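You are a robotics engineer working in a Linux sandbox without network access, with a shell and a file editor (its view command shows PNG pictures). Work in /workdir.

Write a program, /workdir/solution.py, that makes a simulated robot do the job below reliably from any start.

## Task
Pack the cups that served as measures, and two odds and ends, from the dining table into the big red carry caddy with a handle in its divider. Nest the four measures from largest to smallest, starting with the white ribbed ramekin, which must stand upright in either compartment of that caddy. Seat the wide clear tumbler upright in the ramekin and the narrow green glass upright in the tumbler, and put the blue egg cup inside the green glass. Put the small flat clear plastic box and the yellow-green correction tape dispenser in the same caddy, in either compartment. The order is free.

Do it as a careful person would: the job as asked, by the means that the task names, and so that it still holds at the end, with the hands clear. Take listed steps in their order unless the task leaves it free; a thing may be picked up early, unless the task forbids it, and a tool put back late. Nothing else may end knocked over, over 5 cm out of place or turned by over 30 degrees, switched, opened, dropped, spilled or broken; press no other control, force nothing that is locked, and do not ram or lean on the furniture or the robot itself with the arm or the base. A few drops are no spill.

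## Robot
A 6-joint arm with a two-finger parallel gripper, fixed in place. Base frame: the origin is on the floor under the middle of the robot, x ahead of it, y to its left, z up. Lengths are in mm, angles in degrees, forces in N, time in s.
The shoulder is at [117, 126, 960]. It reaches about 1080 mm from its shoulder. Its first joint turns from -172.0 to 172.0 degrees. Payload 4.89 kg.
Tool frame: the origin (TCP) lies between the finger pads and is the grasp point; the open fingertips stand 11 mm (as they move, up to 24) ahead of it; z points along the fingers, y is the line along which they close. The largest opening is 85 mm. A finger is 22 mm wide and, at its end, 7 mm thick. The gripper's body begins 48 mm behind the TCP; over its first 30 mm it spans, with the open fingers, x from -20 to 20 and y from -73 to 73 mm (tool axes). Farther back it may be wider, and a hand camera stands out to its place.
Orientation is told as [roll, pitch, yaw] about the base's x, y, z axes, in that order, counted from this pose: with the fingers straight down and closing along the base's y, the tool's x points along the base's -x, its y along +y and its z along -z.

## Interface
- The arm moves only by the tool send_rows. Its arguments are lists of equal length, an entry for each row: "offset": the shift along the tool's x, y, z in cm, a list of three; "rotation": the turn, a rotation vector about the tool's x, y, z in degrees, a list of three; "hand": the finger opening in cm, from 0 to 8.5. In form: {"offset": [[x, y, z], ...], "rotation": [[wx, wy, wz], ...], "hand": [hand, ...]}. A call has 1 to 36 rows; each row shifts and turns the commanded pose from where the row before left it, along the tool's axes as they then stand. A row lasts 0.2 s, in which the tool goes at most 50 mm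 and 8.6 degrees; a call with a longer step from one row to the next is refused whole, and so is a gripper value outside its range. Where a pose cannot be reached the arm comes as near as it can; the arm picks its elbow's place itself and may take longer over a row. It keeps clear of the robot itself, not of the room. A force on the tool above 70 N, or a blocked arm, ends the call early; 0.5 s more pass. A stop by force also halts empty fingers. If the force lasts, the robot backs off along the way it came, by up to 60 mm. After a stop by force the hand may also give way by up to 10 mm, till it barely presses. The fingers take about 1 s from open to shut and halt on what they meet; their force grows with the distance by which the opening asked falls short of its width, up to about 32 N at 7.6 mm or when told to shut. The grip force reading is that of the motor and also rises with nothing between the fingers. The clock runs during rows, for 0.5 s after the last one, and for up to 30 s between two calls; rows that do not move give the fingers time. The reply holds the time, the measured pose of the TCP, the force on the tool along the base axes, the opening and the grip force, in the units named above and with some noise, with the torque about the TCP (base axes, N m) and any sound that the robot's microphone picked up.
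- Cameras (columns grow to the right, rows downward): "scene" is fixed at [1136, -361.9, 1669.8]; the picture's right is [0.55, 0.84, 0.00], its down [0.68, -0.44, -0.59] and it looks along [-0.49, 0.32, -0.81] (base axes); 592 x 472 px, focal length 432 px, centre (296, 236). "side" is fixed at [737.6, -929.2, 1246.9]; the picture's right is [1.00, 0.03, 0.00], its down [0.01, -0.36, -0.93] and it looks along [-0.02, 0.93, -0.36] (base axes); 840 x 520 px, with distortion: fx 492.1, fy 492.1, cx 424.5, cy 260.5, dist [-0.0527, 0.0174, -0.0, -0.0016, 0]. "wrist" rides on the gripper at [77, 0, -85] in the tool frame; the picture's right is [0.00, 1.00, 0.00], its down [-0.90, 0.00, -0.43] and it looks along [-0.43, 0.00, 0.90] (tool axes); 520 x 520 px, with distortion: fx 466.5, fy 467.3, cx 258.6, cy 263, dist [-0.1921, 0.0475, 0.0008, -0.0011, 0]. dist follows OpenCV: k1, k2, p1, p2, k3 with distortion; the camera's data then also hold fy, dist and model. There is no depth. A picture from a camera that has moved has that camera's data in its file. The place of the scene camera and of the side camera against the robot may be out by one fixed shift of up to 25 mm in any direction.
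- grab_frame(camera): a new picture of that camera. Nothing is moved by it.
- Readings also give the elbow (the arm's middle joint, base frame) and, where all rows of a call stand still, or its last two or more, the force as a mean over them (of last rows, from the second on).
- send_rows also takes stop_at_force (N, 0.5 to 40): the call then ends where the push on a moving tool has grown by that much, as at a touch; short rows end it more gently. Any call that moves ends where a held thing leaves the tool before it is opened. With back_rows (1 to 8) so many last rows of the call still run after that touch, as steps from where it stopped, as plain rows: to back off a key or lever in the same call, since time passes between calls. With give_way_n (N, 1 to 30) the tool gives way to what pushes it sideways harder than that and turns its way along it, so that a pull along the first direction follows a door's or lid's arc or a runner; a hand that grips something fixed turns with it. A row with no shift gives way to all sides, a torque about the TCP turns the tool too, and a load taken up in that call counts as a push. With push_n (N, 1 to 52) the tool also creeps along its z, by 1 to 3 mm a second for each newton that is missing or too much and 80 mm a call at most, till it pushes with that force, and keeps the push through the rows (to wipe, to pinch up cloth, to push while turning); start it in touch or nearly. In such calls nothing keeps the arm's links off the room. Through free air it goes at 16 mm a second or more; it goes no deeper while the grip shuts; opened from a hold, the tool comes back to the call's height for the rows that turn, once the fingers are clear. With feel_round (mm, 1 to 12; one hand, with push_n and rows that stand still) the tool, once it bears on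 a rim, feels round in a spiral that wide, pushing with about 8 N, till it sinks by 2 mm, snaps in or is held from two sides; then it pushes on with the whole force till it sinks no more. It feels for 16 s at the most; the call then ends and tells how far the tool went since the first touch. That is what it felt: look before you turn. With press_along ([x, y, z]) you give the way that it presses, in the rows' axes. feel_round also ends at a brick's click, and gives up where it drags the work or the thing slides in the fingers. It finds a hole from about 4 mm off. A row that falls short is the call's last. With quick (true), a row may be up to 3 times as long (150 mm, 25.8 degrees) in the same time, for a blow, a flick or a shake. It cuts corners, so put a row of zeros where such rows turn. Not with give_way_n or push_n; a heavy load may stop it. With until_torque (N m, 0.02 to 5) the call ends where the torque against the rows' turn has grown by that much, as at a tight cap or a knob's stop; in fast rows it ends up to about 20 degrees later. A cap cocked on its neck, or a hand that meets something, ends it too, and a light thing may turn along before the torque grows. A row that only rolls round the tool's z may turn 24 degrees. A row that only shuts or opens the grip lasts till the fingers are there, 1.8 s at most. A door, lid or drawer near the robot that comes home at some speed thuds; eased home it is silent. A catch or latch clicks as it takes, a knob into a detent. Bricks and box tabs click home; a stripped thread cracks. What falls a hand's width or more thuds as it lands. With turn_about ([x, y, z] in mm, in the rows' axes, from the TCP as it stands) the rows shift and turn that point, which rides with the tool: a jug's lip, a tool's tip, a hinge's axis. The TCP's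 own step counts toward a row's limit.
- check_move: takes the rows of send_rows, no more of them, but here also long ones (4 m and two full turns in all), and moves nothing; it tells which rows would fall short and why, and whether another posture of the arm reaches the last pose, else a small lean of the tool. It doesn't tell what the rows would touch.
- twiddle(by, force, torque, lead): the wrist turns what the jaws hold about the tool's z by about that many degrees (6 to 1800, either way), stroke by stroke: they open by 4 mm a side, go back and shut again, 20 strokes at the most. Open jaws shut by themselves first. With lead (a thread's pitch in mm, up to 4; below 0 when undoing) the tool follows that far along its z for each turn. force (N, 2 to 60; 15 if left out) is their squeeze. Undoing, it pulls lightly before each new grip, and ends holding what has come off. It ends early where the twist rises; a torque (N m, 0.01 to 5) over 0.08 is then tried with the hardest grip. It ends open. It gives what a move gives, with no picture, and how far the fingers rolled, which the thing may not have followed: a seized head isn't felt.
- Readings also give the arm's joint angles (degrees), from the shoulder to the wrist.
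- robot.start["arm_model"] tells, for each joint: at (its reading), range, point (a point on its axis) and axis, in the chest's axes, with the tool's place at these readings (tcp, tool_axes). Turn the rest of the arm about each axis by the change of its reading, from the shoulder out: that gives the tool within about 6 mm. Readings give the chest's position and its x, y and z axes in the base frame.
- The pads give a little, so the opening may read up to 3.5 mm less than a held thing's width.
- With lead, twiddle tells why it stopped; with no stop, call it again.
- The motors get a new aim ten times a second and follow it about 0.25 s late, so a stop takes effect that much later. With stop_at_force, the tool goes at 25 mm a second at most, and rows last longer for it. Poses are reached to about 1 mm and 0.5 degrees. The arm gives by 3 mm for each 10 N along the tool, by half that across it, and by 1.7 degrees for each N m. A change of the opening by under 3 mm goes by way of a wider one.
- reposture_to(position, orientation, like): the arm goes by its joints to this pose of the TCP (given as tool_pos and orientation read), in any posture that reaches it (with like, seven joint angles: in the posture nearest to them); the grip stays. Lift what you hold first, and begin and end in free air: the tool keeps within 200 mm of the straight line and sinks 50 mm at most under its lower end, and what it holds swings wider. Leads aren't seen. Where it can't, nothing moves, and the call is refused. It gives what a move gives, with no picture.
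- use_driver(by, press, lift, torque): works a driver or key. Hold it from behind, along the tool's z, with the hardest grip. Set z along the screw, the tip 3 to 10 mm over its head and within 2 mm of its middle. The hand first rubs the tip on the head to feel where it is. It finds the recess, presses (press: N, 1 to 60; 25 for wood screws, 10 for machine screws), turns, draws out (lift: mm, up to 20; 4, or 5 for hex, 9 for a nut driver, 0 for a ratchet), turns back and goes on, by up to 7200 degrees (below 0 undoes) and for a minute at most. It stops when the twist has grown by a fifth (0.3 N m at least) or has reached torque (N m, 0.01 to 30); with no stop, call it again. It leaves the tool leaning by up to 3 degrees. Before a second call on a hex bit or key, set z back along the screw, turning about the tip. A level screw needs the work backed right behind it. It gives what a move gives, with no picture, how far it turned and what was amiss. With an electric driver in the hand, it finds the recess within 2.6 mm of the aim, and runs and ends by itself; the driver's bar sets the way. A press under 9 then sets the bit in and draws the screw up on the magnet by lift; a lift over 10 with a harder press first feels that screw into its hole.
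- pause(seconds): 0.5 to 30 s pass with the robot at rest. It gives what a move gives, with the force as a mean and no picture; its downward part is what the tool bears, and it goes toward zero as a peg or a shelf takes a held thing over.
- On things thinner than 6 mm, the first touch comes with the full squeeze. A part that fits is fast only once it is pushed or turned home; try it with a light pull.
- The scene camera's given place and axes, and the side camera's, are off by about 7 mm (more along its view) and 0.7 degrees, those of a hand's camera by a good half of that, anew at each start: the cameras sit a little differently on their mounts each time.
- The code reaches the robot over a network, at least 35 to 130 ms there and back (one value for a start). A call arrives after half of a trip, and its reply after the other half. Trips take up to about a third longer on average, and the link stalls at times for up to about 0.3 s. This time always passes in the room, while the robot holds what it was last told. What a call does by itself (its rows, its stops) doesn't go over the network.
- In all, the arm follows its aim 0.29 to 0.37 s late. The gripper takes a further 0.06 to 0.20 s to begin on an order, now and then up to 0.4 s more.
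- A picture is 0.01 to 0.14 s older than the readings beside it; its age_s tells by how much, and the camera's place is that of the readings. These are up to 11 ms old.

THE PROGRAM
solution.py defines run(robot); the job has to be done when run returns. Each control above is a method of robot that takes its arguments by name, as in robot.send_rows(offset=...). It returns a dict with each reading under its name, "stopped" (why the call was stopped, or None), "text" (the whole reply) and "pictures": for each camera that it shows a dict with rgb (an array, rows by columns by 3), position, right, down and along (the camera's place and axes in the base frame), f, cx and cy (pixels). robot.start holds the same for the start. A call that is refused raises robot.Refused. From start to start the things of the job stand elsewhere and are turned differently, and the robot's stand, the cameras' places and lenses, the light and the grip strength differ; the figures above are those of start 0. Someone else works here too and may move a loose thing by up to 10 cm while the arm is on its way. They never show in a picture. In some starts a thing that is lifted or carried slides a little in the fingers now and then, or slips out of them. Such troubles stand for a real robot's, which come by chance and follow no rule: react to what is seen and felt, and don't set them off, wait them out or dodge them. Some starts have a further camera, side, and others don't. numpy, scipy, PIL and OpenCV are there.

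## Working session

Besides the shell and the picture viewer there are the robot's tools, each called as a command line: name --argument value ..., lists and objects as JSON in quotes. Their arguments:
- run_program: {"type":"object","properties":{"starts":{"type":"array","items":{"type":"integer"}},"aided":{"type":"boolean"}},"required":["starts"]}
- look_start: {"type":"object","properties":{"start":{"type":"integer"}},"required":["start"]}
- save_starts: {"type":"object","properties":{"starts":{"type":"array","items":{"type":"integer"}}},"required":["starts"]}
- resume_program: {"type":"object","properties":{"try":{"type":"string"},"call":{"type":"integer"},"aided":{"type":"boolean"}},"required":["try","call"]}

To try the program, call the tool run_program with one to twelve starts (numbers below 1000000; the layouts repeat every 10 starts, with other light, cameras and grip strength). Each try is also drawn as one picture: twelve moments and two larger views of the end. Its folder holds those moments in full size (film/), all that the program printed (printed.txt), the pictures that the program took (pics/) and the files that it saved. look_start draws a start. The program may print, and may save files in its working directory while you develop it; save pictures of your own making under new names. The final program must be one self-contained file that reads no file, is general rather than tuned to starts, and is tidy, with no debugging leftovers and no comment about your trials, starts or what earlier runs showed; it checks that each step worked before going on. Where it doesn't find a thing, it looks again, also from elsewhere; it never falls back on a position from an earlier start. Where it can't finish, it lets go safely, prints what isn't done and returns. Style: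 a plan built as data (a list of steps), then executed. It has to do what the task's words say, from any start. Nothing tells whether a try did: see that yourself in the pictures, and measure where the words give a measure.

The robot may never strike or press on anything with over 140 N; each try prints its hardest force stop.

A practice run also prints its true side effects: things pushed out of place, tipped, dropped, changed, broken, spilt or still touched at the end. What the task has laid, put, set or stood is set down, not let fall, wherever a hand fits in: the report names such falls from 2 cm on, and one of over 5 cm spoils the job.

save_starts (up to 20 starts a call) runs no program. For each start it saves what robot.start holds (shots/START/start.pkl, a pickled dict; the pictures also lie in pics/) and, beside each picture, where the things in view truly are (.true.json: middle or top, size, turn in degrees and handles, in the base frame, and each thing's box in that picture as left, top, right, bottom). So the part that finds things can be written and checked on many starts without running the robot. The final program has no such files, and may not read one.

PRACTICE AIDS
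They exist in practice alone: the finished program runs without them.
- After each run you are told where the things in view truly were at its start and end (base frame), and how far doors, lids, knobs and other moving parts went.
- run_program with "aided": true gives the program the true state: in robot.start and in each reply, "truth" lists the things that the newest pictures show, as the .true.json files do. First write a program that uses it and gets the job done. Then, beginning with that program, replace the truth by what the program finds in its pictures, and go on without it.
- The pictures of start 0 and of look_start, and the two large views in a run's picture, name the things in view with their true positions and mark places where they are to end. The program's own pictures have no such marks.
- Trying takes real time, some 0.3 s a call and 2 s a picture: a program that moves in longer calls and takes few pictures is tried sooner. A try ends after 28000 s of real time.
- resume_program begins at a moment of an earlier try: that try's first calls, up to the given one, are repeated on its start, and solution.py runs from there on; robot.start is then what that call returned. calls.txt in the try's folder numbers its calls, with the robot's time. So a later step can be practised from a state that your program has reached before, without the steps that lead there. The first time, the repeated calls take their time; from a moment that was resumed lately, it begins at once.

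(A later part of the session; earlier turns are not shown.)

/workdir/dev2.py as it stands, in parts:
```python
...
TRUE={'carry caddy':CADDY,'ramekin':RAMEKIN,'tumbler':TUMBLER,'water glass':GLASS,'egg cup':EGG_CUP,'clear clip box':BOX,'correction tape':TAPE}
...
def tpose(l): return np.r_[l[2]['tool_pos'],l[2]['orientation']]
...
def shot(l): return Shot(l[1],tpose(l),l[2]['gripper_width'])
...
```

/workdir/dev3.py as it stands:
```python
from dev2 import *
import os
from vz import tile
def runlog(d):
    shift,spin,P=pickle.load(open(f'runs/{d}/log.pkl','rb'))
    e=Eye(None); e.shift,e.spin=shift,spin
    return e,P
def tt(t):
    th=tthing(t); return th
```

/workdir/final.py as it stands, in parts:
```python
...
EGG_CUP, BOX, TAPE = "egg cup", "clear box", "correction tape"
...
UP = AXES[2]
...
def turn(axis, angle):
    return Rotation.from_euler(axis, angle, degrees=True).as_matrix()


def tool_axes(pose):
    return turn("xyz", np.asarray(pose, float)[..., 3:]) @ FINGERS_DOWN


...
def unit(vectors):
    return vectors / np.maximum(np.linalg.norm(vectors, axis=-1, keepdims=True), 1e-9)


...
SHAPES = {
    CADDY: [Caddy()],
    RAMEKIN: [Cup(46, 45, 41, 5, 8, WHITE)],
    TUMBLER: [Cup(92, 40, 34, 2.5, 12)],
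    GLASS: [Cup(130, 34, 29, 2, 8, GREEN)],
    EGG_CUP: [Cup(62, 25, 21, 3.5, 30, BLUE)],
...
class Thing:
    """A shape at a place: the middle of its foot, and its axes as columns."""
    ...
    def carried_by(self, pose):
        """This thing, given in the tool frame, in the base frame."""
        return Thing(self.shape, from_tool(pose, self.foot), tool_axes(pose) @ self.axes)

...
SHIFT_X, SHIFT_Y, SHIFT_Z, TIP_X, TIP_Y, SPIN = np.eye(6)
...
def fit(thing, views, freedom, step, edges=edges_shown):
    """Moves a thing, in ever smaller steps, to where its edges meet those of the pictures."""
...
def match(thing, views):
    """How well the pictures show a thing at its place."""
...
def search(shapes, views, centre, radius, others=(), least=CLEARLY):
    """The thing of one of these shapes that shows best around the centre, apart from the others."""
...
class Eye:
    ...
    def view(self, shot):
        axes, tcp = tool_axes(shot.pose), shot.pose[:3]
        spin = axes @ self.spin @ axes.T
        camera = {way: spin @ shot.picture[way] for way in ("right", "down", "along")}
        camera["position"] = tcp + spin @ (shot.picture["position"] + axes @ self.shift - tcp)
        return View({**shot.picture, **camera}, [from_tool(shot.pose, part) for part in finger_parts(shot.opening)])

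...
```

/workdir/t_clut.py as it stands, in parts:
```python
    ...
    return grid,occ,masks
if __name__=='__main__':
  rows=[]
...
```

```bash
cd /workdir && for d in runs/012_start3* runs/013*; do echo -n "$d: "; awk '/ load /{n=$3" "$4; sub(/ mid.*/,"",n)} /feel True/{s=$0; sub(/.*left \[ */,"",s); split(s,a," "); printf "%s %.0f | ", substr(n,1,4), a[3]-12}' $d/log.txt; echo; done; cat runs/013_start47/printed.txt; sed -n 60,80p runs/013_start47/calls.txt
```

```text
runs/012_start31: rame 0 | tumb 3 | gree 0 | egg  -0 | clea -0 | corr 4 | 
runs/012_start32: rame 1 | tumb 33 | tumb 33 | tumb -9 | tumb -4 | clea 0 | corr 2 | 
runs/012_start33: rame 2 | tumb 2 | gree -2 | gree -11 | egg  -1 | clea 0 | corr 1 | 
runs/012_start34: rame -1 | tumb 3 | gree 1 | egg  -2 | clea 1 | corr 4 | 
runs/012_start35: rame 1 | tumb 3 | gree -4 | egg  -1 | clea 1 | corr -8 | corr 1 | corr -10 | corr -12 | corr -10 | corr -11 | corr 3 | 
runs/012_start36: rame 2 | tumb 3 | gree -1 | egg  -2 | clea 1 | corr 5 | 
runs/012_start37: 
runs/012_start38: rame 0 | tumb 2 | gree -0 | egg  0 | clea -2 | corr 4 | 
runs/012_start39: rame 2 | tumb -1 | gree -0 | egg  -1 | clea 1 | corr 3 | 
runs/013_start35: rame 3 | tumb 2 | gree -4 | egg  -1 | clea 1 | corr 2 | corr 5 | 
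runs/013_start37: rame 0 | tumb 2 | gree 3 | egg  -0 | clea 1 | corr 2 | 
runs/013_start40: rame 2 | tumb 3 | gree -1 | egg  -1 | clea 1 | corr 7 | 
runs/013_start41: rame 1 | tumb 2 | gree -2 | clea 0 | corr 2 | 
runs/013_start42: rame 0 | tumb 3 | gree -0 | clea 0 | corr 4 | 
runs/013_start43: rame 2 | tumb 3 | gree -2 | egg  -2 | clea 1 | corr 4 | 
runs/013_start44: rame 2 | tumb 37 | tumb 2 | gree 1 | egg  -1 | clea 0 | corr 4 | 
runs/013_start45: rame 4 | tumb 3 | gree -0 | clea 1 | corr 3 | corr 4 | corr 6 | 
runs/013_start46: rame 2 | tumb 3 | gree 1 | egg  -0 | clea 0 | corr 1 | 
runs/013_start47: rame 7 | tumb 25 | tumb 27 | clea 1 | corr 3 | 
runs/013_start48: rame 7 | tumb -4 | gree 2 | egg  -1 | clea 0 | corr 8 | 
runs/013_start49: rame 1 | tumb 3 | gree -1 | clea 1 | corr 4 | 
Not done: the green glass into the tumbler (the green glass is nowhere to be seen)
Not done: the egg cup into the green glass (the green glass is not in its place)
  39.8 survey table 768.8 [-1.5 -0.   1.8] [ 1.8 -4.   0.6] missing []
 185.7 TROUBLE ['carry_out:green glass'] pick:green glass stopped in row 8: the held thing left the tool; the commanded pose is now the measured one [
 194.3 sight green glass False 0.10 [ 911.2 -285.4  768.8] err[ 87.2 -43.4  31.8] tilt88
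 263.9 TROUBLE ['carry_out:green glass'] locate:green glass the green glass is nowhere to be seen [ 484.1  498.8 1148.1   -0.1    1.9  116.3] 85.0
 263.9 RESULT green glass the green glass is nowhere to be seen
 401.6 sight green glass False 0.12 [ 911.2 -285.4  768.8] err[ 87.2 -43.4  31.8] tilt88
 464.8 TROUBLE ['carry_out:green glass'] locate:green glass the green glass is nowhere to be seen [ 484.2  500.8 1149.3    0.1    1.7  116.3] 85.1
 464.8 RESULT green glass the green glass is nowhere to be seen
 493.5 end
60 123.7 s send_rows
61 125.5 s send_rows
62 127.4 s send_rows
63 129.8 s send_rows
64 129.9 s grab_frame
65 133.2 s send_rows
66 140.8 s send_rows
67 140.9 s grab_frame
68 142.2 s send_rows
69 145.0 s send_rows
70 146.5 s send_rows
71 147.5 s send_rows
72 147.6 s grab_frame
73 148.9 s send_rows
74 150.1 s send_rows
75 151.2 s send_rows
76 153.8 s send_rows
77 155.4 s send_rows
78 157.3 s send_rows
79 159.7 s send_rows
80 163.6 s send_rows
```

```bash
cd /workdir && cat > t_tum.py <<'E'
from dev3 import *
for d in ('013_start47','013_start44','012_start32'):
    e,P=runlog(d); print(d)
    for i,l in enumerate(P):
        if 'carry_out:tumbler' in l[0] or (i and 'carry_out:tumbler' in P[i-1][0]):
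            T={t['name']:t for t in l[3]}
            print(' ',i,l[0][-28:],tpose(l).round(1),l[2]['wrist_force'],[(n[:3],T[n]['centre'],T[n]['tilt']) for n in ('ramekin','tumbler') if n in T], T.get('carry caddy',{}).get('centre'),T.get('carry caddy',{}).get('yaw'))
E
python3 t_tum.py; grep -n -A22 "grasp .*mid \[ *[0-9. -]* 3[01]\.[0-9]\]" runs/013_start44/log.txt | sed -n 1,70p | cut -c1-160
```

```text
013_start47
  22 locate:tumbler/sight:tumbler [ 794.8 -164.4 1017.4    0.1   10.2  -22.6] [0.3, 0.0, 0.6] [('ram', [661.0, 39.0, 798.0], 0), ('tum', [760.0, -150.0, 816.0], 0)] [741.0, 99.0, 876.0] 0.0
  23 locate:tumbler/sight:tumbler [ 737.8 -141.  1019.1    0.     1.8  -23. ] [0.2, 0.4, -0.7] [('ram', [661.0, 39.0, 798.0], 0), ('tum', [760.0, -150.0, 816.0], 0)] [741.0, 99.0, 876.0] 0.0
  24 ing:tumbler/approach:tumbler [ 761.1 -149.7  892.2    0.   -10.    21.9] [-0.1, 0.0, 0.6] [('ram', [661.0, 39.0, 798.0], 0), ('tum', [760.0, -150.0, 816.0], 0)] [741.0, 99.0, 876.0] 0.0
  25 bler/pick:tumbler/check_load [ 762.  -149.  1096.5    0.   -10.    22.4] [0.0, -0.3, -3.2] [('ram', [661.0, 39.0, 798.0], 0), ('tum', [760.0, -150.0, 1066.0], 0)] [741.0, 99.0, 876.0] 0.0
  26 mbler/put:tumbler/check_load [663.   38.  927.5   0.   -8.7  90.5] [-1.2, 0.1, -3.3] [('ram', [661.0, 39.0, 798.0], 0), ('tum', [663.0, 36.0, 897.0], 1)] [741.0, 99.0, 876.0] 0.0
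  27 mbler/put:tumbler/check_load [663.3  39.4 926.7   0.1  -8.3  90.4] [-0.2, -0.4, -3.8] [('ram', [663.0, 35.0, 798.0], 0), ('tum', [663.0, 35.0, 896.0], 4)] [742.0, 99.0, 876.0] 0.0
  28 locate:ramekin/sight:ramekin [ 697.1   38.8 1018.7    0.2   10.2    0.3] [-0.2, -0.7, 0.5] [('ram', [663.0, 41.0, 798.0], 0), ('tum', [663.0, 43.0, 829.0], 0)] [742.0, 99.0, 875.0] 0.0
  29 locate:ramekin/sight:ramekin [ 621.7   38.2 1018.7   -0.2    1.6    0.3] [-0.9, 0.1, -0.1] [('ram', [663.0, 41.0, 798.0], 0), ('tum', [663.0, 43.0, 829.0], 0)] [742.0, 99.0, 875.0] 0.0
  30 locate:tumbler/sight:tumbler [ 702.3   38.9 1017.5    0.2   10.4    0.3] [-0.4, 0.5, -0.4] [('ram', [663.0, 41.0, 798.0], 0), ('tum', [663.0, 43.0, 829.0], 0)] [742.0, 99.0, 875.0] 0.0
  31 locate:tumbler/sight:tumbler [ 644.4   38.  1019.1   -0.4    1.7    0.3] [0.6, -0.1, -0.2] [('ram', [663.0, 41.0, 798.0], 0), ('tum', [663.0, 43.0, 829.0], 0)] [742.0, 99.0, 875.0] 0.0
  32 reen glass/sight:green glass [ 822.8 -262.9 1019.2    0.1   10.2  -27.2] [-0.1, -0.2, 0.6] [('ram', [663.0, 41.0, 798.0], 0), ('tum', [663.0, 43.0, 829.0], 0)] [742.0, 99.0, 875.0] 0.0
  81 locate:ramekin/sight:ramekin [ 698.    40.4 1019.6   -0.1   10.     0.1] [-0.4, 0.4, 0.6] [('ram', [663.0, 41.0, 798.0], 0), ('tum', [663.0, 43.0, 829.0], 0)] [742.0, 100.0, 876.0] 0.0
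  82 locate:ramekin/sight:ramekin [ 620.1   39.2 1018.5    0.4    1.9    0.2] [-0.5, -0.4, -0.4] [('ram', [663.0, 41.0, 798.0], 0), ('tum', [663.0, 43.0, 829.0], 0)] [742.0, 100.0, 876.0] 0.0
  83 locate:tumbler/sight:tumbler [ 702.5   42.8 1019.    -0.3   10.4    0.5] [-0.7, 0.2, 0.8] [('ram', [663.0, 41.0, 798.0], 0), ('tum', [663.0, 43.0, 829.0], 0)] [742.0, 100.0, 876.0] 0.0
  84 locate:tumbler/sight:tumbler [ 643.3   42.4 1019.3    0.2    1.8    0.6] [0.3, -0.3, -0.1] [('ram', [663.0, 41.0, 798.0], 0), ('tum', [663.0, 43.0, 829.0], 0)] [742.0, 100.0, 876.0] 0.0
  85 reen glass/sight:green glass [ 823.3 -262.2 1019.2    0.1   10.   -27.3] [0.2, 0.0, -0.5] [('ram', [663.0, 41.0, 798.0], 0), ('tum', [663.0, 43.0, 829.0], 0)] [742.0, 100.0, 876.0] 0.0
013_start44
  22 locate:tumbler/sight:tumbler [ 845.  -163.9 1020.4    0.1   10.3  -21.6] [-0.1, -0.2, 0.3] [('ram', [709.0, 41.0, 798.0], 0), ('tum', [810.0, -150.0, 816.0], 0)] [790.0, 100.0, 876.0] 0.0
  23 locate:tumbler/sight:tumbler [ 786.6 -140.6 1018.7   -0.2    1.6  -21.2] [-0.4, 0.2, 0.3] [('ram', [709.0, 41.0, 798.0], 0), ('tum', [810.0, -150.0, 816.0], 0)] [790.0, 100.0, 876.0] 0.0
  24 ing:tumbler/approach:tumbler [ 812.3 -148.7  893.3    0.1  -15.2   23.5] [0.4, -0.2, -0.2] [('ram', [709.0, 41.0, 798.0], 0), ('tum', [810.0, -150.0, 816.0], 0)] [790.0, 100.0, 876.0] 0.0
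  25 bler/pick:tumbler/check_load [ 814.1 -148.5 1098.4   -0.3  -14.9   23.7] [0.3, -0.2, -2.8] [('ram', [709.0, 41.0, 798.0], 0), ('tum', [811.0, -150.0, 1067.0], 0)] [790.0, 100.0, 876.0] 0.0
  26 mbler/put:tumbler/check_load [710.9  41.1 929.5  -0.1 -13.6  80. ] [-0.8, -0.3, -2.8] [('ram', [709.0, 41.0, 798.0], 0), ('tum', [710.0, 37.0, 898.0], 1)] [790.0, 100.0, 876.0] 0.0
  27 mbler/put:tumbler/check_load [710.7  40.5 926.4   0.1 -13.7  80. ] [0.8, 0.3, -2.5] [('ram', [710.0, 41.0, 798.0], 0), ('tum', [710.0, 35.0, 895.0], 3)] [791.0, 100.0, 876.0] 0.0
  28 locate:ramekin/sight:ramekin [ 745.5   41.3 1018.3   -0.2   10.2    0. ] [0.6, -1.2, -0.5] [('ram', [710.0, 41.0, 798.0], 0), ('tum', [710.0, 41.0, 829.0], 0)] [791.0, 100.0, 875.0] 0.0
  29 locate:ramekin/sight:ramekin [ 667.8   41.7 1019.3    0.     1.8    0.1] [-0.6, -0.2, 0.3] [('ram', [710.0, 41.0, 798.0], 0), ('tum', [710.0, 41.0, 829.0], 0)] [791.0, 100.0, 875.0] 0.0
  30 locate:tumbler/sight:tumbler [ 749.8   42.2 1019.1    0.1   10.2    0.1] [-0.4, 0.6, -0.5] [('ram', [710.0, 41.0, 798.0], 0), ('tum', [710.0, 41.0, 829.0], 0)] [791.0, 100.0, 875.0] 0.0
  31 locate:tumbler/sight:tumbler [ 691.3   40.9 1020.1    0.     1.7    0.1] [-0.7, 0.0, -0.1] [('ram', [710.0, 41.0, 798.0], 0), ('tum', [710.0, 41.0, 829.0], 0)] [791.0, 100.0, 875.0] 0.0
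  32 reen glass/sight:green glass [ 833.3 -239.3 1019.1   -0.1   10.5  -25.3] [0.6, 0.0, 0.3] [('ram', [710.0, 41.0, 798.0], 0), ('tum', [710.0, 41.0, 829.0], 0)] [791.0, 100.0, 875.0] 0.0
012_start32
  19 ry_out:tumbler/sight:tumbler [ 793.1 -272.1 1022.    -0.3   10.2  -30.3] [-0.3, -0.5, -1.0] [('ram', [660.0, -60.0, 798.0], 0), ('tum', [760.0, -250.0, 816.0], 0)] [740.0, 0.0, 876.0] 0.0
  20 ry_out:tumbler/sight:tumbler [ 736.5 -237.7 1019.5   -0.1    2.1  -30.2] [0.3, 0.9, -0.5] [('ram', [660.0, -60.0, 798.0], 0), ('tum', [760.0, -250.0, 816.0], 0)] [740.0, 0.0, 876.0] 0.0
  21 ing:tumbler/approach:tumbler [ 764.5 -250.   893.6    0.1  -15.    15. ] [-0.1, 0.5, 0.5] [('ram', [660.0, -60.0, 798.0], 0), ('tum', [760.0, -250.0, 816.0], 0)] [740.0, 0.0, 876.0] 0.0
  22 bler/pick:tumbler/check_load [ 762.  -248.9 1097.2    0.   -15.1   15. ] [-0.4, -0.1, -3.5] [('ram', [660.0, -60.0, 798.0], 0), ('tum', [760.0, -249.0, 1065.0], 0)] [740.0, 0.0, 876.0] 0.0
  23 mbler/put:tumbler/check_load [657.1 -57.1 931.8   0.1 -15.3  99.9] [0.3, 0.4, -2.3] [('ram', [660.0, -60.0, 798.0], 0), ('tum', [657.0, -59.0, 899.0], 0)] [740.0, 0.0, 876.0] 0.0
  24 mbler/put:tumbler/check_load [659.5 -62.8 934.3  -0.1 -13.   99.9] [0.4, -0.5, -3.6] [('ram', [660.0, -60.0, 798.0], 0), ('tum', [660.0, -66.0, 902.0], 3)] [741.0, -1.0, 876.0] 0.0
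  25 ry_out:tumbler/sight:tumbler [ 792.3 -268.8 1020.1   -0.2   10.   -30.1] [-0.1, -0.5, -0.1] [('ram', [660.0, -61.0, 798.0], 0), ('tum', [758.0, -253.0, 816.0], 0)] [741.0, 0.0, 876.0] 0.0
  26 ry_out:tumbler/sight:tumbler [ 737.6 -238.1 1019.8    0.1    1.9  -30. ] [-0.2, -0.8, 0.1] [('ram', [660.0, -61.0, 798.0], 0), ('tum', [758.0, -253.0, 816.0], 0)] [741.0, 0.0, 876.0] 0.0
  27 ing:tumbler/approach:tumbler [ 759.8 -253.2  891.9   -0.1  -14.8   14.5] [-0.8, 0.8, 0.4] [('ram', [660.0, -61.0, 798.0], 0), ('tum', [758.0, -253.0, 816.0], 0)] [741.0, 0.0, 876.0] 0.0
  28 bler/pick:tumbler/check_load [ 761.3 -250.4 1098.8    0.4  -15.1   14.8] [-1.3, -0.3, -2.1] [('ram', [660.0, -61.0, 798.0], 0), ('tum', [758.0, -251.0, 1065.0], 0)] [741.0, 0.0, 876.0] 0.0
  29 mbler/put:tumbler/check_load [659.  -56.  933.9   0.2 -15.1  99.5] [-0.2, -0.2, -2.7] [('ram', [660.0, -61.0, 798.0], 0), ('tum', [660.0, -59.0, 901.0], 0)] [741.0, 0.0, 876.0] 0.0
  30 ry_out:tumbler/sight:tumbler [ 698.8  -60.7 1020.8    0.2   10.2    0.1] [-0.1, 0.1, -0.3] [('ram', [660.0, -64.0, 798.0], 0), ('tum', [660.0, -65.0, 829.0], 0)] [741.0, -1.0, 875.0] 0.0
  31 ry_out:tumbler/sight:tumbler [ 640.5  -59.7 1019.1   -0.1    1.9   -0.3] [-0.5, -0.4, 0.9] [('ram', [660.0, -64.0, 798.0], 0), ('tum', [660.0, -65.0, 829.0], 0)] [741.0, -1.0, 875.0] 0.0
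  32 reen glass/sight:green glass [ 818.9 -281.9 1018.9   -0.2   10.4  -28.2] [-0.1, 0.4, -0.4] [('ram', [660.0, -64.0, 798.0], 0), ('tum', [660.0, -65.0, 829.0], 0)] [741.0, -1.0, 875.0] 0.0
  64 ry_out:tumbler/sight:tumbler [ 698.3  -65.1 1020.6   -0.1   10.4    0. ] [0.9, -0.3, 0.1] [('ram', [661.0, -64.0, 798.0], 0), ('tum', [661.0, -64.0, 829.0], 0)] [741.0, 0.0, 876.0] 0.0
  65 ry_out:tumbler/sight:tumbler [ 639.9  -64.6 1018.2   -0.1    1.8    0. ] [-0.2, -1.5, 0.3] [('ram', [661.0, -64.0, 798.0], 0), ('tum', [661.0, -64.0, 829.0], 0)] [741.0, 0.0, 876.0] 0.0
  66 reen glass/sight:green glass [ 826.7 -252.  1022.     0.    10.   -27.2] [-0.3, 0.6, -1.0] [('ram', [661.0, -64.0, 798.0], 0), ('tum', [661.0, -64.0, 829.0], 0)] [741.0, 0.0, 876.0] 0.0
90:       122.9 grasp [ 812.9 -148.5  848.1    0.   -15.    23.6] shift [0. 0. 0.] mid [11.9  0.  30.5] err[-0.4  0.1 -0.5] tilt0
91-         125.5 feel False left [ 0.5 -0.9 -1.1 -0.3  0.1  0.1]
92-         127.2 opening 0 77.7 31.9
93-         131.7 pic 25 wrist [ 814.1 -148.5 1098.4   -0.3  -14.9   23.7] 77.7 lag [ 0.   0.3 -0.7]
94-         131.7    match 0.65/0.6/c2.0 [ 816.8 -147.7 1017.9] tilt 1.6
95-         131.7    match 0.62/0.6/c2.0 [ 817.7 -147.3 1017.5] tilt 1.9
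96-         131.7    match 0.31/0.8/c2.0 [ 820.7 -146.1  996.6] tilt 5.0
97-         131.7    match 0.31/0.8/c2.0 [ 820.6 -146.1  996.6] tilt 5.0
98-         131.7    match 0.65/0.6/c2.0 [ 816.8 -147.7 1017.9] tilt 1.6
99-         131.7 load tumbler mid [ 7.4  0.  33.8] tilt 1.6 err[ 4.6  2.  -3.2] tilt0
100-     131.7 landing 1.0 [711.   40.7 861.   -0.  -13.3  80.1]
101-         142.3 feel False left [-0.1  0.4  0.5 -0.1 -0.3 -0.1]
102-         142.3 pic 26 wrist [710.9  41.1 929.5  -0.1 -13.6  80. ] 77.7 lag [-0.4  0.8 -0.5]
103-         142.3    match 0.63/0.6/c2.0 [711.2  42.1 849.9] tilt 0.3
104-         142.3    match 0.63/0.6/c2.0 [711.2  42.2 849.9] tilt 0.3
105-         142.3    match 0.07/0.7/c2.0 [711.5  43.7 833.5] tilt 2.0
106-         142.3    match 0.07/0.7/c2.0 [711.5  43.6 833.6] tilt 2.0
107-         142.3    match 0.63/0.6/c2.0 [711.2  42.2 849.9] tilt 0.3
108-         142.3 load tumbler mid [ 7.1  0.  32.9] tilt 0.3 err[ 1.1  5.  -2.1] tilt1
109-         145.8 feel True left [ 0.3 -0.6 49.1 -0.1  0.2 -0.1]
110-         148.1 feel False left [-0.3 -0.1 -1.6  0.1 -0.4 -0.1]
111-         148.1 pic 27 wrist [710.7  40.5 926.4   0.1 -13.7  80. ] 77.6 lag [-0.3  0.2 -0.7]
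112-         148.1    match 0.67/0.6/c2.0 [709.4  33.7 848.8] tilt 2.5
```

```bash
cd /workdir && cat > t_load.py <<'E'
from dev3 import *
import re
INV={v:k for k,v in TRUE.items()}
def nums(s): return np.array([float(x) for x in re.findall(r'-?\d+\.?\d*',s)])
def cases():
    out=[]
    for d in sorted(glob.glob('runs/01[2-9]_start*')+glob.glob('runs/0[2-9]*_start*')):
        if not os.path.exists(d+'/log.pkl'): continue
        e,P=runlog(d[5:]); cur=None
        for line in open(d+'/log.txt'):
            m=re.search(r'grasp \[(.*?)\] shift \[.*?\] mid \[(.*?)\]',line)
            if m: cur=dict(pose=nums(m[1]),mid=nums(m[2]),pics=[],run=d[5:],eye=e); out.append(cur)
            m=re.search(r' pic (\d+) wrist',line)
            if m and cur and P[int(m[1])][0].endswith('check_load'):
                l=P[int(m[1])]; cur['name']=l[0].split('/')[0].split(':')[1]; cur['pics'].append((int(m[1]),l))
    out=[c for c in out if c['pics'] and c['name']!=EGG_CUP]
    for c in out:
        sh=SHAPES[c['name']][0]; p=c['pose']
        if c['run']=='013_start37' and c['name']==TAPE and abs(c['mid'][2])<1e9 and c is [x for x in out if x['run']==c['run']][-1]: sh=SHAPES[TAPE][1]
        axes=tool_axes(p).T@turn('z',p[5]) if isinstance(sh,Cup) else tool_axes([0,0,0,0,p[4],0]).T
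        c['held']=Thing(sh,c['mid']-axes[:,2]*sh.height/2,axes)
    return out
if __name__=='__main__':
    C=cases(); R=[]
    for c in C:
        for i,l in c['pics']:
            T={t['name']:t for t in l[3]}.get(INV[c['name']])
            if not T: continue
            pose=tpose(l); views=[c['eye'].view(shot(l))]; ex=c['held'].carried_by(pose)
            f,cl,o=tool_axes(pose).T
            res=[]
            for free in ([SHIFT_Z],[SHIFT_Z,np.r_[0,0,0,cl]],[np.r_[f,0,0,0],np.r_[o,0,0,0],np.r_[0,0,0,cl]]):
                fits=[fit(replace(ex,foot=ex.foot-s*UP),views,free,2) for s in (0,7,14,21)]
                seen=max(fits,key=lambda t:match(t,views).score-np.linalg.norm(t.top-ex.top)/200)
                res.append((seen,match(seen,views).score))
            def E(t): d=t.middle-T['centre']; return f"f{d@unit(f*[1,1,0]):5.1f} z{d[2]:5.1f} t{t.tilt:4.1f}"
            print(c['run'][4:],c['name'][:5].ljust(5),str(i).ljust(3),'tilt',str(T['tilt']).ljust(2),'| nom',E(ex),f'{match(ex,views).score:.2f}',*[f'| {E(t)} {s:.2f}' for t,s in res],flush=True)
E
python3 t_load.py > load.txt 2>&1; sort -k2,2 -s load.txt | grep -E " (tumbl|green) "
```

```text
start31 green 25  tilt 0  | nom f -0.7 z  0.8 t 0.1 0.48 | f -0.7 z  0.5 t 0.1 0.50 | f -0.7 z  0.5 t 0.7 0.52 | f -1.9 z -0.2 t 1.1 0.54
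start31 green 26  tilt 1  | nom f -0.9 z  0.3 t 0.9 0.47 | f -0.9 z  0.5 t 0.9 0.49 | f -0.9 z  0.5 t 0.3 0.49 | f -1.5 z  0.2 t 0.7 0.51
start33 green 28  tilt 0  | nom f -0.0 z -2.5 t 0.4 0.21 | f -0.0 z -0.7 t 0.4 0.40 | f -0.0 z  0.0 t 0.6 0.43 | f -1.9 z -1.8 t 0.4 0.55
start33 green 29  tilt 0  | nom f  0.8 z -2.1 t 0.2 0.40 | f  0.8 z -0.6 t 0.2 0.60 | f  0.8 z -0.3 t 0.4 0.62 | f  0.3 z -0.5 t 0.5 0.64
start34 green 25  tilt 0  | nom f -1.2 z -0.4 t 0.1 0.54 | f -1.2 z -1.2 t 0.1 0.54 | f -1.2 z -0.4 t 1.2 0.51 | f -0.1 z -0.1 t 0.6 0.51
start34 green 26  tilt 1  | nom f -1.5 z -0.0 t 0.7 0.52 | f -1.5 z -0.5 t 0.7 0.58 | f -1.5 z -0.5 t 0.1 0.58 | f -0.8 z -0.1 t 0.3 0.56
start35 green 37  tilt 0  | nom f -1.4 z  3.1 t 0.3 0.08 | f -1.4 z -1.1 t 0.3 0.57 | f -1.4 z -1.1 t 0.1 0.55 | f -1.3 z -1.1 t 0.1 0.57
start35 green 38  tilt 1  | nom f -1.6 z  2.0 t 0.1 0.10 | f -1.6 z -1.7 t 0.1 0.62 | f -1.6 z -1.7 t 0.6 0.65 | f -0.8 z -1.0 t 0.1 0.61
start36 green 33  tilt 0  | nom f -0.4 z  0.3 t 0.1 0.68 | f -0.4 z  0.1 t 0.1 0.68 | f -0.4 z  0.6 t 0.4 0.67 | f -1.2 z -0.2 t 0.6 0.68
start36 green 34  tilt 1  | nom f -0.6 z  0.2 t 0.8 0.56 | f -0.6 z -0.3 t 0.8 0.58 | f -0.6 z -0.3 t 0.6 0.60 | f -2.3 z -1.3 t 0.4 0.63
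start38 green 37  tilt 0  | nom f -1.0 z -1.3 t 0.1 0.50 | f -1.0 z -0.5 t 0.1 0.49 | f -1.0 z -0.3 t 0.3 0.47 | f -3.2 z -1.7 t 0.5 0.54
start38 green 38  tilt 1  | nom f -1.2 z -1.0 t 1.1 0.50 | f -1.2 z -0.7 t 1.1 0.50 | f -1.2 z -0.2 t 0.1 0.50 | f -2.0 z -0.8 t 0.1 0.53
start39 green 25  tilt 0  | nom f -1.4 z -0.0 t 0.2 0.47 | f -1.4 z -1.0 t 0.2 0.46 | f -1.4 z -0.8 t 0.6 0.48 | f -1.0 z -0.7 t 0.4 0.49
start39 green 26  tilt 1  | nom f -1.4 z  0.2 t 0.4 0.44 | f -1.4 z -0.8 t 0.4 0.41 | f -1.4 z -0.3 t 0.2 0.42 | f -0.1 z  0.3 t 0.3 0.52
start35 green 40  tilt 0  | nom f -0.7 z -2.1 t 0.1 0.39 | f -0.7 z -1.1 t 0.1 0.55 | f -0.7 z -0.9 t 0.2 0.57 | f -1.4 z -1.2 t 0.4 0.57
start35 green 41  tilt 1  | nom f  0.0 z -2.0 t 0.7 0.29 | f  0.0 z -0.5 t 0.7 0.50 | f  0.0 z -0.3 t 0.5 0.49 | f -0.2 z -0.5 t 0.5 0.50
start37 green 34  tilt 0  | nom f  0.2 z -1.3 t 0.2 0.48 | f  0.2 z -0.1 t 0.2 0.60 | f  0.2 z -0.1 t 0.2 0.60 | f -0.7 z -0.3 t 0.4 0.63
start37 green 35  tilt 0  | nom f  0.8 z -0.8 t 0.4 0.51 | f  0.8 z  0.5 t 0.4 0.49 | f  0.8 z  0.2 t 0.2 0.57 | f -0.4 z -0.4 t 0.6 0.62
start40 green 34  tilt 0  | nom f -0.1 z -1.8 t 0.1 0.34 | f -0.1 z  0.5 t 0.1 0.49 | f -0.1 z  0.5 t 0.5 0.53 | f -4.1 z  0.4 t 3.5 0.49
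start40 green 35  tilt 3  | nom f -0.5 z -2.3 t 3.5 0.17 | f -0.5 z  0.2 t 3.5 0.33 | f -0.5 z -0.3 t 3.9 0.37 | f -1.0 z -0.8 t 3.7 0.41
start41 green 34  tilt 1  | nom f  0.8 z -0.0 t 0.4 0.42 | f  0.8 z  1.0 t 0.4 0.47 | f  0.8 z  1.2 t 0.3 0.48 | f -3.5 z -0.7 t 1.4 0.49
start41 green 35  tilt 1  | nom f  1.4 z -0.4 t 1.9 0.47 | f  1.4 z  0.1 t 1.9 0.48 | f  1.4 z -0.1 t 2.1 0.49 | f -2.9 z -1.9 t 0.5 0.43
start42 green 40  tilt 0  | nom f  0.6 z -1.6 t 0.1 0.33 | f  0.6 z  0.2 t 0.1 0.46 | f  0.6 z -0.1 t 0.9 0.47 | f -2.8 z -0.4 t 2.3 0.49
start42 green 41  tilt 2  | nom f  0.5 z -0.9 t 2.0 0.26 | f  0.5 z  0.6 t 2.0 0.41 | f  0.5 z  0.4 t 2.8 0.47 | f -0.6 z  0.3 t 2.2 0.49
start43 green 34  tilt 0  | nom f  0.4 z -1.4 t 0.2 0.63 | f  0.4 z -0.6 t 0.2 0.68 | f  0.4 z -0.4 t 0.1 0.67 | f -0.6 z -1.1 t 0.2 0.67
start43 green 35  tilt 1  | nom f  0.2 z -1.4 t 0.4 0.42 | f  0.2 z -0.6 t 0.4 0.47 | f  0.2 z -0.4 t 0.8 0.47 | f -0.3 z -0.8 t 0.8 0.49
start44 green 35  tilt 1  | nom f -1.0 z -0.1 t 0.2 0.52 | f -1.0 z -0.1 t 0.2 0.52 | f -1.0 z  0.1 t 0.6 0.53 | f -1.2 z  0.2 t 0.8 0.54
start44 green 36  tilt 1  | nom f -0.5 z  0.0 t 1.2 0.52 | f -0.5 z  0.3 t 1.2 0.51 | f -0.5 z  0.0 t 0.9 0.50 | f -2.6 z -0.9 t 0.7 0.60
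start45 green 40  tilt 0  | nom f -1.4 z -1.0 t 0.0 0.56 | f -1.4 z -1.5 t 0.0 0.52 | f -1.4 z -0.3 t 0.8 0.50 | f -1.0 z -0.2 t 0.6 0.52
start45 green 41  tilt 1  | nom f -1.3 z -1.0 t 0.5 0.50 | f -1.3 z -2.0 t 0.5 0.48 | f -1.3 z -2.0 t 0.5 0.48 | f -0.4 z -1.1 t 0.5 0.51
start46 green 34  tilt 0  | nom f  1.5 z -3.0 t 0.2 0.10 | f  1.5 z  0.8 t 0.2 0.58 | f  1.5 z  0.0 t 0.5 0.62 | f  0.0 z -1.0 t 0.2 0.66
start46 green 35  tilt 0  | nom f  1.1 z -3.8 t 0.1 0.02 | f  1.1 z -0.0 t 0.1 0.51 | f  1.1 z -0.0 t 0.4 0.51 | f -0.7 z -1.8 t 0.1 0.61
start48 green 34  tilt 0  | nom f -0.5 z -2.2 t 0.3 0.27 | f -0.5 z -1.2 t 0.3 0.46 | f -0.5 z  3.8 t 2.5 0.50 | f -2.0 z -1.1 t 0.8 0.52
start48 green 35  tilt 1  | nom f -0.8 z -1.7 t 0.9 0.31 | f -0.8 z  0.3 t 0.9 0.41 | f -0.8 z  0.0 t 0.3 0.43 | f -1.2 z -0.3 t 0.3 0.43
start49 green 41  tilt 0  | nom f -1.6 z  0.7 t 0.0 0.29 | f -1.6 z -1.3 t 0.0 0.45 | f -1.6 z -0.5 t 0.6 0.57 | f -2.4 z -1.4 t 0.6 0.48
start49 green 42  tilt 1  | nom f -0.7 z -0.1 t 0.8 0.47 | f -0.7 z -1.4 t 0.8 0.56 | f -0.7 z -1.1 t 0.6 0.57 | f  0.7 z -0.5 t 0.4 0.63
start31 tumbl 18  tilt 0  | nom f  1.0 z -0.4 t 0.1 0.62 | f  1.0 z -0.2 t 0.1 0.63 | f  1.0 z -0.2 t 0.1 0.63 | f -4.9 z -3.0 t 1.8 0.55
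start31 tumbl 19  tilt 2  | nom f  0.3 z -0.6 t 1.8 0.51 | f  0.3 z  0.6 t 1.8 0.66 | f  0.3 z  0.6 t 1.8 0.66 | f -0.1 z  0.4 t 1.6 0.65
start32 tumbl 22  tilt 0  | nom f  1.6 z -0.3 t 0.1 0.43 | f  1.6 z  0.4 t 0.1 0.49 | f  1.6 z  0.2 t 0.4 0.51 | f -0.1 z -0.9 t 0.1 0.66
start32 tumbl 23  tilt 0  | nom f  1.6 z  0.2 t 0.3 0.42 | f  1.6 z  1.5 t 0.3 0.55 | f  1.6 z  1.0 t 0.2 0.54 | f  0.2 z  0.6 t 0.3 0.63
start32 tumbl 24  tilt 3  | nom f  1.5 z -0.1 t 2.0 0.53 | f  1.5 z  0.7 t 2.0 0.60 | f  1.5 z  0.7 t 3.0 0.61 | f  0.8 z  0.3 t 2.7 0.62
start32 tumbl 28  tilt 0  | nom f  0.2 z  1.3 t 0.4 0.26 | f  0.2 z -0.2 t 0.4 0.62 | f  0.2 z -0.2 t 0.4 0.62 | f  0.4 z -0.4 t 0.4 0.63
start32 tumbl 29  tilt 0  | nom f  0.4 z  0.4 t 0.2 0.54 | f  0.4 z -0.6 t 0.2 0.63 | f  0.4 z -0.6 t 0.2 0.63 | f  0.8 z -0.3 t 0.2 0.63
start33 tumbl 18  tilt 0  | nom f  0.4 z -0.5 t 0.2 0.65 | f  0.4 z -0.8 t 0.2 0.66 | f  0.4 z -0.5 t 0.3 0.65 | f -3.6 z -2.0 t 1.7 0.63
start33 tumbl 19  tilt 2  | nom f  0.5 z -0.3 t 1.6 0.53 | f  0.5 z -1.3 t 1.6 0.59 | f  0.5 z -1.3 t 1.6 0.59 | f  1.2 z -1.0 t 1.9 0.60
start34 tumbl 18  tilt 0  | nom f  1.1 z -1.2 t 0.0 0.40 | f  1.1 z  0.8 t 0.0 0.53 | f  1.1 z  0.8 t 0.0 0.53 | f -0.2 z -0.4 t 0.0 0.59
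start34 tumbl 19  tilt 0  | nom f  1.4 z -1.2 t 0.1 0.40 | f  1.4 z  0.3 t 0.1 0.58 | f  1.4 z  0.3 t 0.1 0.58 | f  0.2 z -0.1 t 0.4 0.60
start35 tumbl 22  tilt 0  | nom f -0.7 z -0.3 t 0.5 0.57 | f -0.7 z -1.1 t 0.5 0.65 | f -0.7 z -1.3 t 0.3 0.64 | f -3.6 z -2.2 t 1.6 0.65
start35 tumbl 23  tilt 2  | nom f -0.8 z  0.1 t 1.4 0.51 | f -0.8 z -0.9 t 1.4 0.59 | f -0.8 z -0.9 t 1.4 0.59 | f  0.8 z -0.0 t 2.1 0.61
start36 tumbl 26  tilt 0  | nom f  0.9 z  0.6 t 0.4 0.63 | f  0.9 z  0.6 t 0.4 0.63 | f  0.9 z  0.6 t 0.6 0.64 | f  0.0 z  0.1 t 0.4 0.65
start36 tumbl 27  tilt 1  | nom f -1.1 z  2.3 t 0.1 0.13 | f -1.1 z -1.0 t 0.1 0.53 | f -1.1 z -1.0 t 1.8 0.58 | f  0.6 z -0.4 t 1.3 0.60
start38 tumbl 30  tilt 0  | nom f  0.1 z  0.3 t 0.3 0.63 | f  0.1 z  0.0 t 0.3 0.64 | f  0.1 z -0.2 t 0.1 0.64 | f -0.6 z -0.9 t 0.3 0.66
start38 tumbl 31  tilt 0  | nom f  0.0 z  1.8 t 0.2 0.24 | f  0.0 z -0.5 t 0.2 0.63 | f  0.0 z -0.5 t 0.2 0.62 | f  0.4 z -0.2 t 0.2 0.62
start39 tumbl 18  tilt 0  | nom f  0.3 z -0.0 t 0.0 0.60 | f  0.3 z -0.0 t 0.0 0.60 | f  0.3 z -0.0 t 0.2 0.61 | f -0.3 z -0.4 t 0.0 0.58
start39 tumbl 19  tilt 0  | nom f -0.2 z  0.5 t 0.2 0.51 | f -0.2 z -0.5 t 0.2 0.56 | f -0.2 z -0.3 t 0.6 0.57 | f -2.3 z -0.8 t 2.0 0.54
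start35 tumbl 31  tilt 0  | nom f  1.7 z -0.6 t 0.2 0.52 | f  1.7 z  0.2 t 0.2 0.53 | f  1.7 z -0.1 t 0.5 0.53 | f -1.0 z -1.1 t 0.5 0.63
start35 tumbl 32  tilt 1  | nom f  2.3 z -0.3 t 1.1 0.51 | f  2.3 z  0.4 t 1.1 0.54 | f  2.3 z  0.4 t 0.2 0.56 | f  0.9 z -0.4 t 0.6 0.60
start37 tumbl 25  tilt 0  | nom f  0.6 z  0.9 t 0.2 0.35 | f  0.6 z -0.6 t 0.2 0.58 | f  0.6 z -0.8 t 0.3 0.61 | f  0.2 z -1.0 t 0.1 0.62
start37 tumbl 26  tilt 2  | nom f  1.4 z  1.3 t 1.4 0.27 | f  1.4 z  0.0 t 1.4 0.62 | f  1.4 z -0.2 t 1.7 0.64 | f  1.0 z -0.4 t 1.4 0.64
start40 tumbl 25  tilt 0  | nom f  0.1 z -1.3 t 0.3 0.63 | f  0.1 z -2.1 t 0.3 0.65 | f  0.1 z -2.1 t 0.3 0.65 | f -2.5 z -3.4 t 1.9 0.60
start40 tumbl 26  tilt 2  | nom f -0.8 z -0.5 t 1.8 0.58 | f -0.8 z -1.0 t 1.8 0.59 | f -0.8 z -0.8 t 1.3 0.59 | f  0.3 z -0.2 t 1.8 0.61
start41 tumbl 25  tilt 0  | nom f -0.7 z  1.5 t 0.1 0.22 | f -0.7 z -1.0 t 0.1 0.59 | f -0.7 z -1.3 t 0.3 0.60 | f  0.3 z -0.8 t 0.3 0.63
start41 tumbl 26  tilt 0  | nom f -0.8 z  2.1 t 0.1 0.17 | f -0.8 z -0.7 t 0.1 0.59 | f -0.8 z -0.9 t 0.2 0.58 | f -0.0 z -0.2 t 0.2 0.60
start42 tumbl 31  tilt 0  | nom f  1.0 z  2.0 t 0.0 0.32 | f  1.0 z -0.5 t 0.0 0.68 | f  1.0 z -0.5 t 0.0 0.68 | f -2.3 z -1.8 t 1.7 0.63
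start42 tumbl 32  tilt 2  | nom f  0.7 z  2.4 t 1.7 0.19 | f  0.7 z -0.4 t 1.7 0.61 | f  0.7 z -0.1 t 1.5 0.60 | f  0.8 z -0.2 t 1.7 0.61
start43 tumbl 25  tilt 0  | nom f -0.3 z -0.5 t 0.1 0.66 | f -0.3 z -1.0 t 0.1 0.65 | f -0.3 z -0.8 t 0.2 0.67 | f -0.6 z -0.7 t 0.6 0.66
start43 tumbl 26  tilt 0  | nom f  0.6 z -0.3 t 0.4 0.61 | f  0.6 z -0.8 t 0.4 0.62 | f  0.6 z -0.8 t 0.4 0.62 | f  0.8 z -0.6 t 0.4 0.63
start44 tumbl 25  tilt 0  | nom f  0.2 z -1.1 t 0.3 0.63 | f  0.2 z -0.6 t 0.3 0.63 | f  0.2 z -0.9 t 0.4 0.63 | f -5.0 z -3.1 t 1.6 0.65
start44 tumbl 26  tilt 1  | nom f  0.2 z -0.9 t 1.4 0.42 | f  0.2 z  0.3 t 1.4 0.60 | f  0.2 z  0.3 t 1.6 0.60 | f -1.0 z -0.2 t 1.2 0.65
start44 tumbl 27  tilt 3  | nom f -1.2 z -1.1 t 1.3 0.59 | f -1.2 z -0.6 t 1.3 0.61 | f -1.2 z -0.6 t 2.5 0.66 | f -0.5 z -0.2 t 2.5 0.67
start45 tumbl 31  tilt 0  | nom f -0.1 z  0.7 t 0.1 0.57 | f -0.1 z -0.1 t 0.1 0.62 | f -0.1 z -0.3 t 0.2 0.63 | f -3.4 z -1.0 t 1.8 0.57
start45 tumbl 32  tilt 2  | nom f  0.1 z  0.5 t 1.8 0.56 | f  0.1 z -0.0 t 1.8 0.58 | f  0.1 z -0.0 t 1.6 0.58 | f  0.6 z  0.3 t 1.8 0.58
start46 tumbl 25  tilt 0  | nom f -1.7 z -1.7 t 0.3 0.61 | f -1.7 z -1.7 t 0.3 0.61 | f -1.7 z -1.7 t 0.3 0.61 | f -0.6 z -1.2 t 0.3 0.64
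start46 tumbl 26  tilt 0  | nom f -1.3 z -1.9 t 0.2 0.55 | f -1.3 z -0.9 t 0.2 0.63 | f -1.3 z -0.9 t 0.2 0.63 | f -0.2 z -0.3 t 0.3 0.64
start47 tumbl 25  tilt 0  | nom f  0.2 z -1.8 t 0.0 0.61 | f  0.2 z -1.3 t 0.0 0.63 | f  0.2 z -1.6 t 0.5 0.64 | f -3.3 z -2.7 t 1.5 0.61
start47 tumbl 26  tilt 1  | nom f  1.2 z -1.7 t 1.3 0.58 | f  1.2 z -0.7 t 1.3 0.62 | f  1.2 z -0.7 t 1.3 0.62 | f -1.6 z -1.8 t 0.6 0.57
start47 tumbl 27  tilt 4  | nom f -1.0 z -1.5 t 1.7 0.54 | f -1.0 z -1.0 t 1.7 0.54 | f -1.0 z -1.0 t 2.9 0.56 | f  1.5 z  0.2 t 4.1 0.64
start48 tumbl 25  tilt 0  | nom f  0.9 z -1.9 t 0.1 0.58 | f  0.9 z -1.2 t 0.1 0.66 | f  0.9 z -0.9 t 0.2 0.65 | f -0.3 z -1.6 t 0.4 0.68
start48 tumbl 26  tilt 0  | nom f  0.6 z -1.4 t 0.4 0.51 | f  0.6 z -0.4 t 0.4 0.64 | f  0.6 z -0.4 t 0.4 0.64 | f -5.3 z -3.2 t 1.5 0.53
start49 tumbl 25  tilt 0  | nom f -0.5 z -1.5 t 0.4 0.60 | f -0.5 z -2.2 t 0.4 0.63 | f -0.5 z -2.2 t 0.4 0.63 | f -0.3 z -2.0 t 0.4 0.63
start49 tumbl 26  tilt 0  | nom f -0.2 z -1.0 t 0.1 0.55 | f -0.2 z -1.3 t 0.1 0.56 | f -0.2 z -1.3 t 0.3 0.57 | f  1.6 z -0.2 t 0.3 0.59
```

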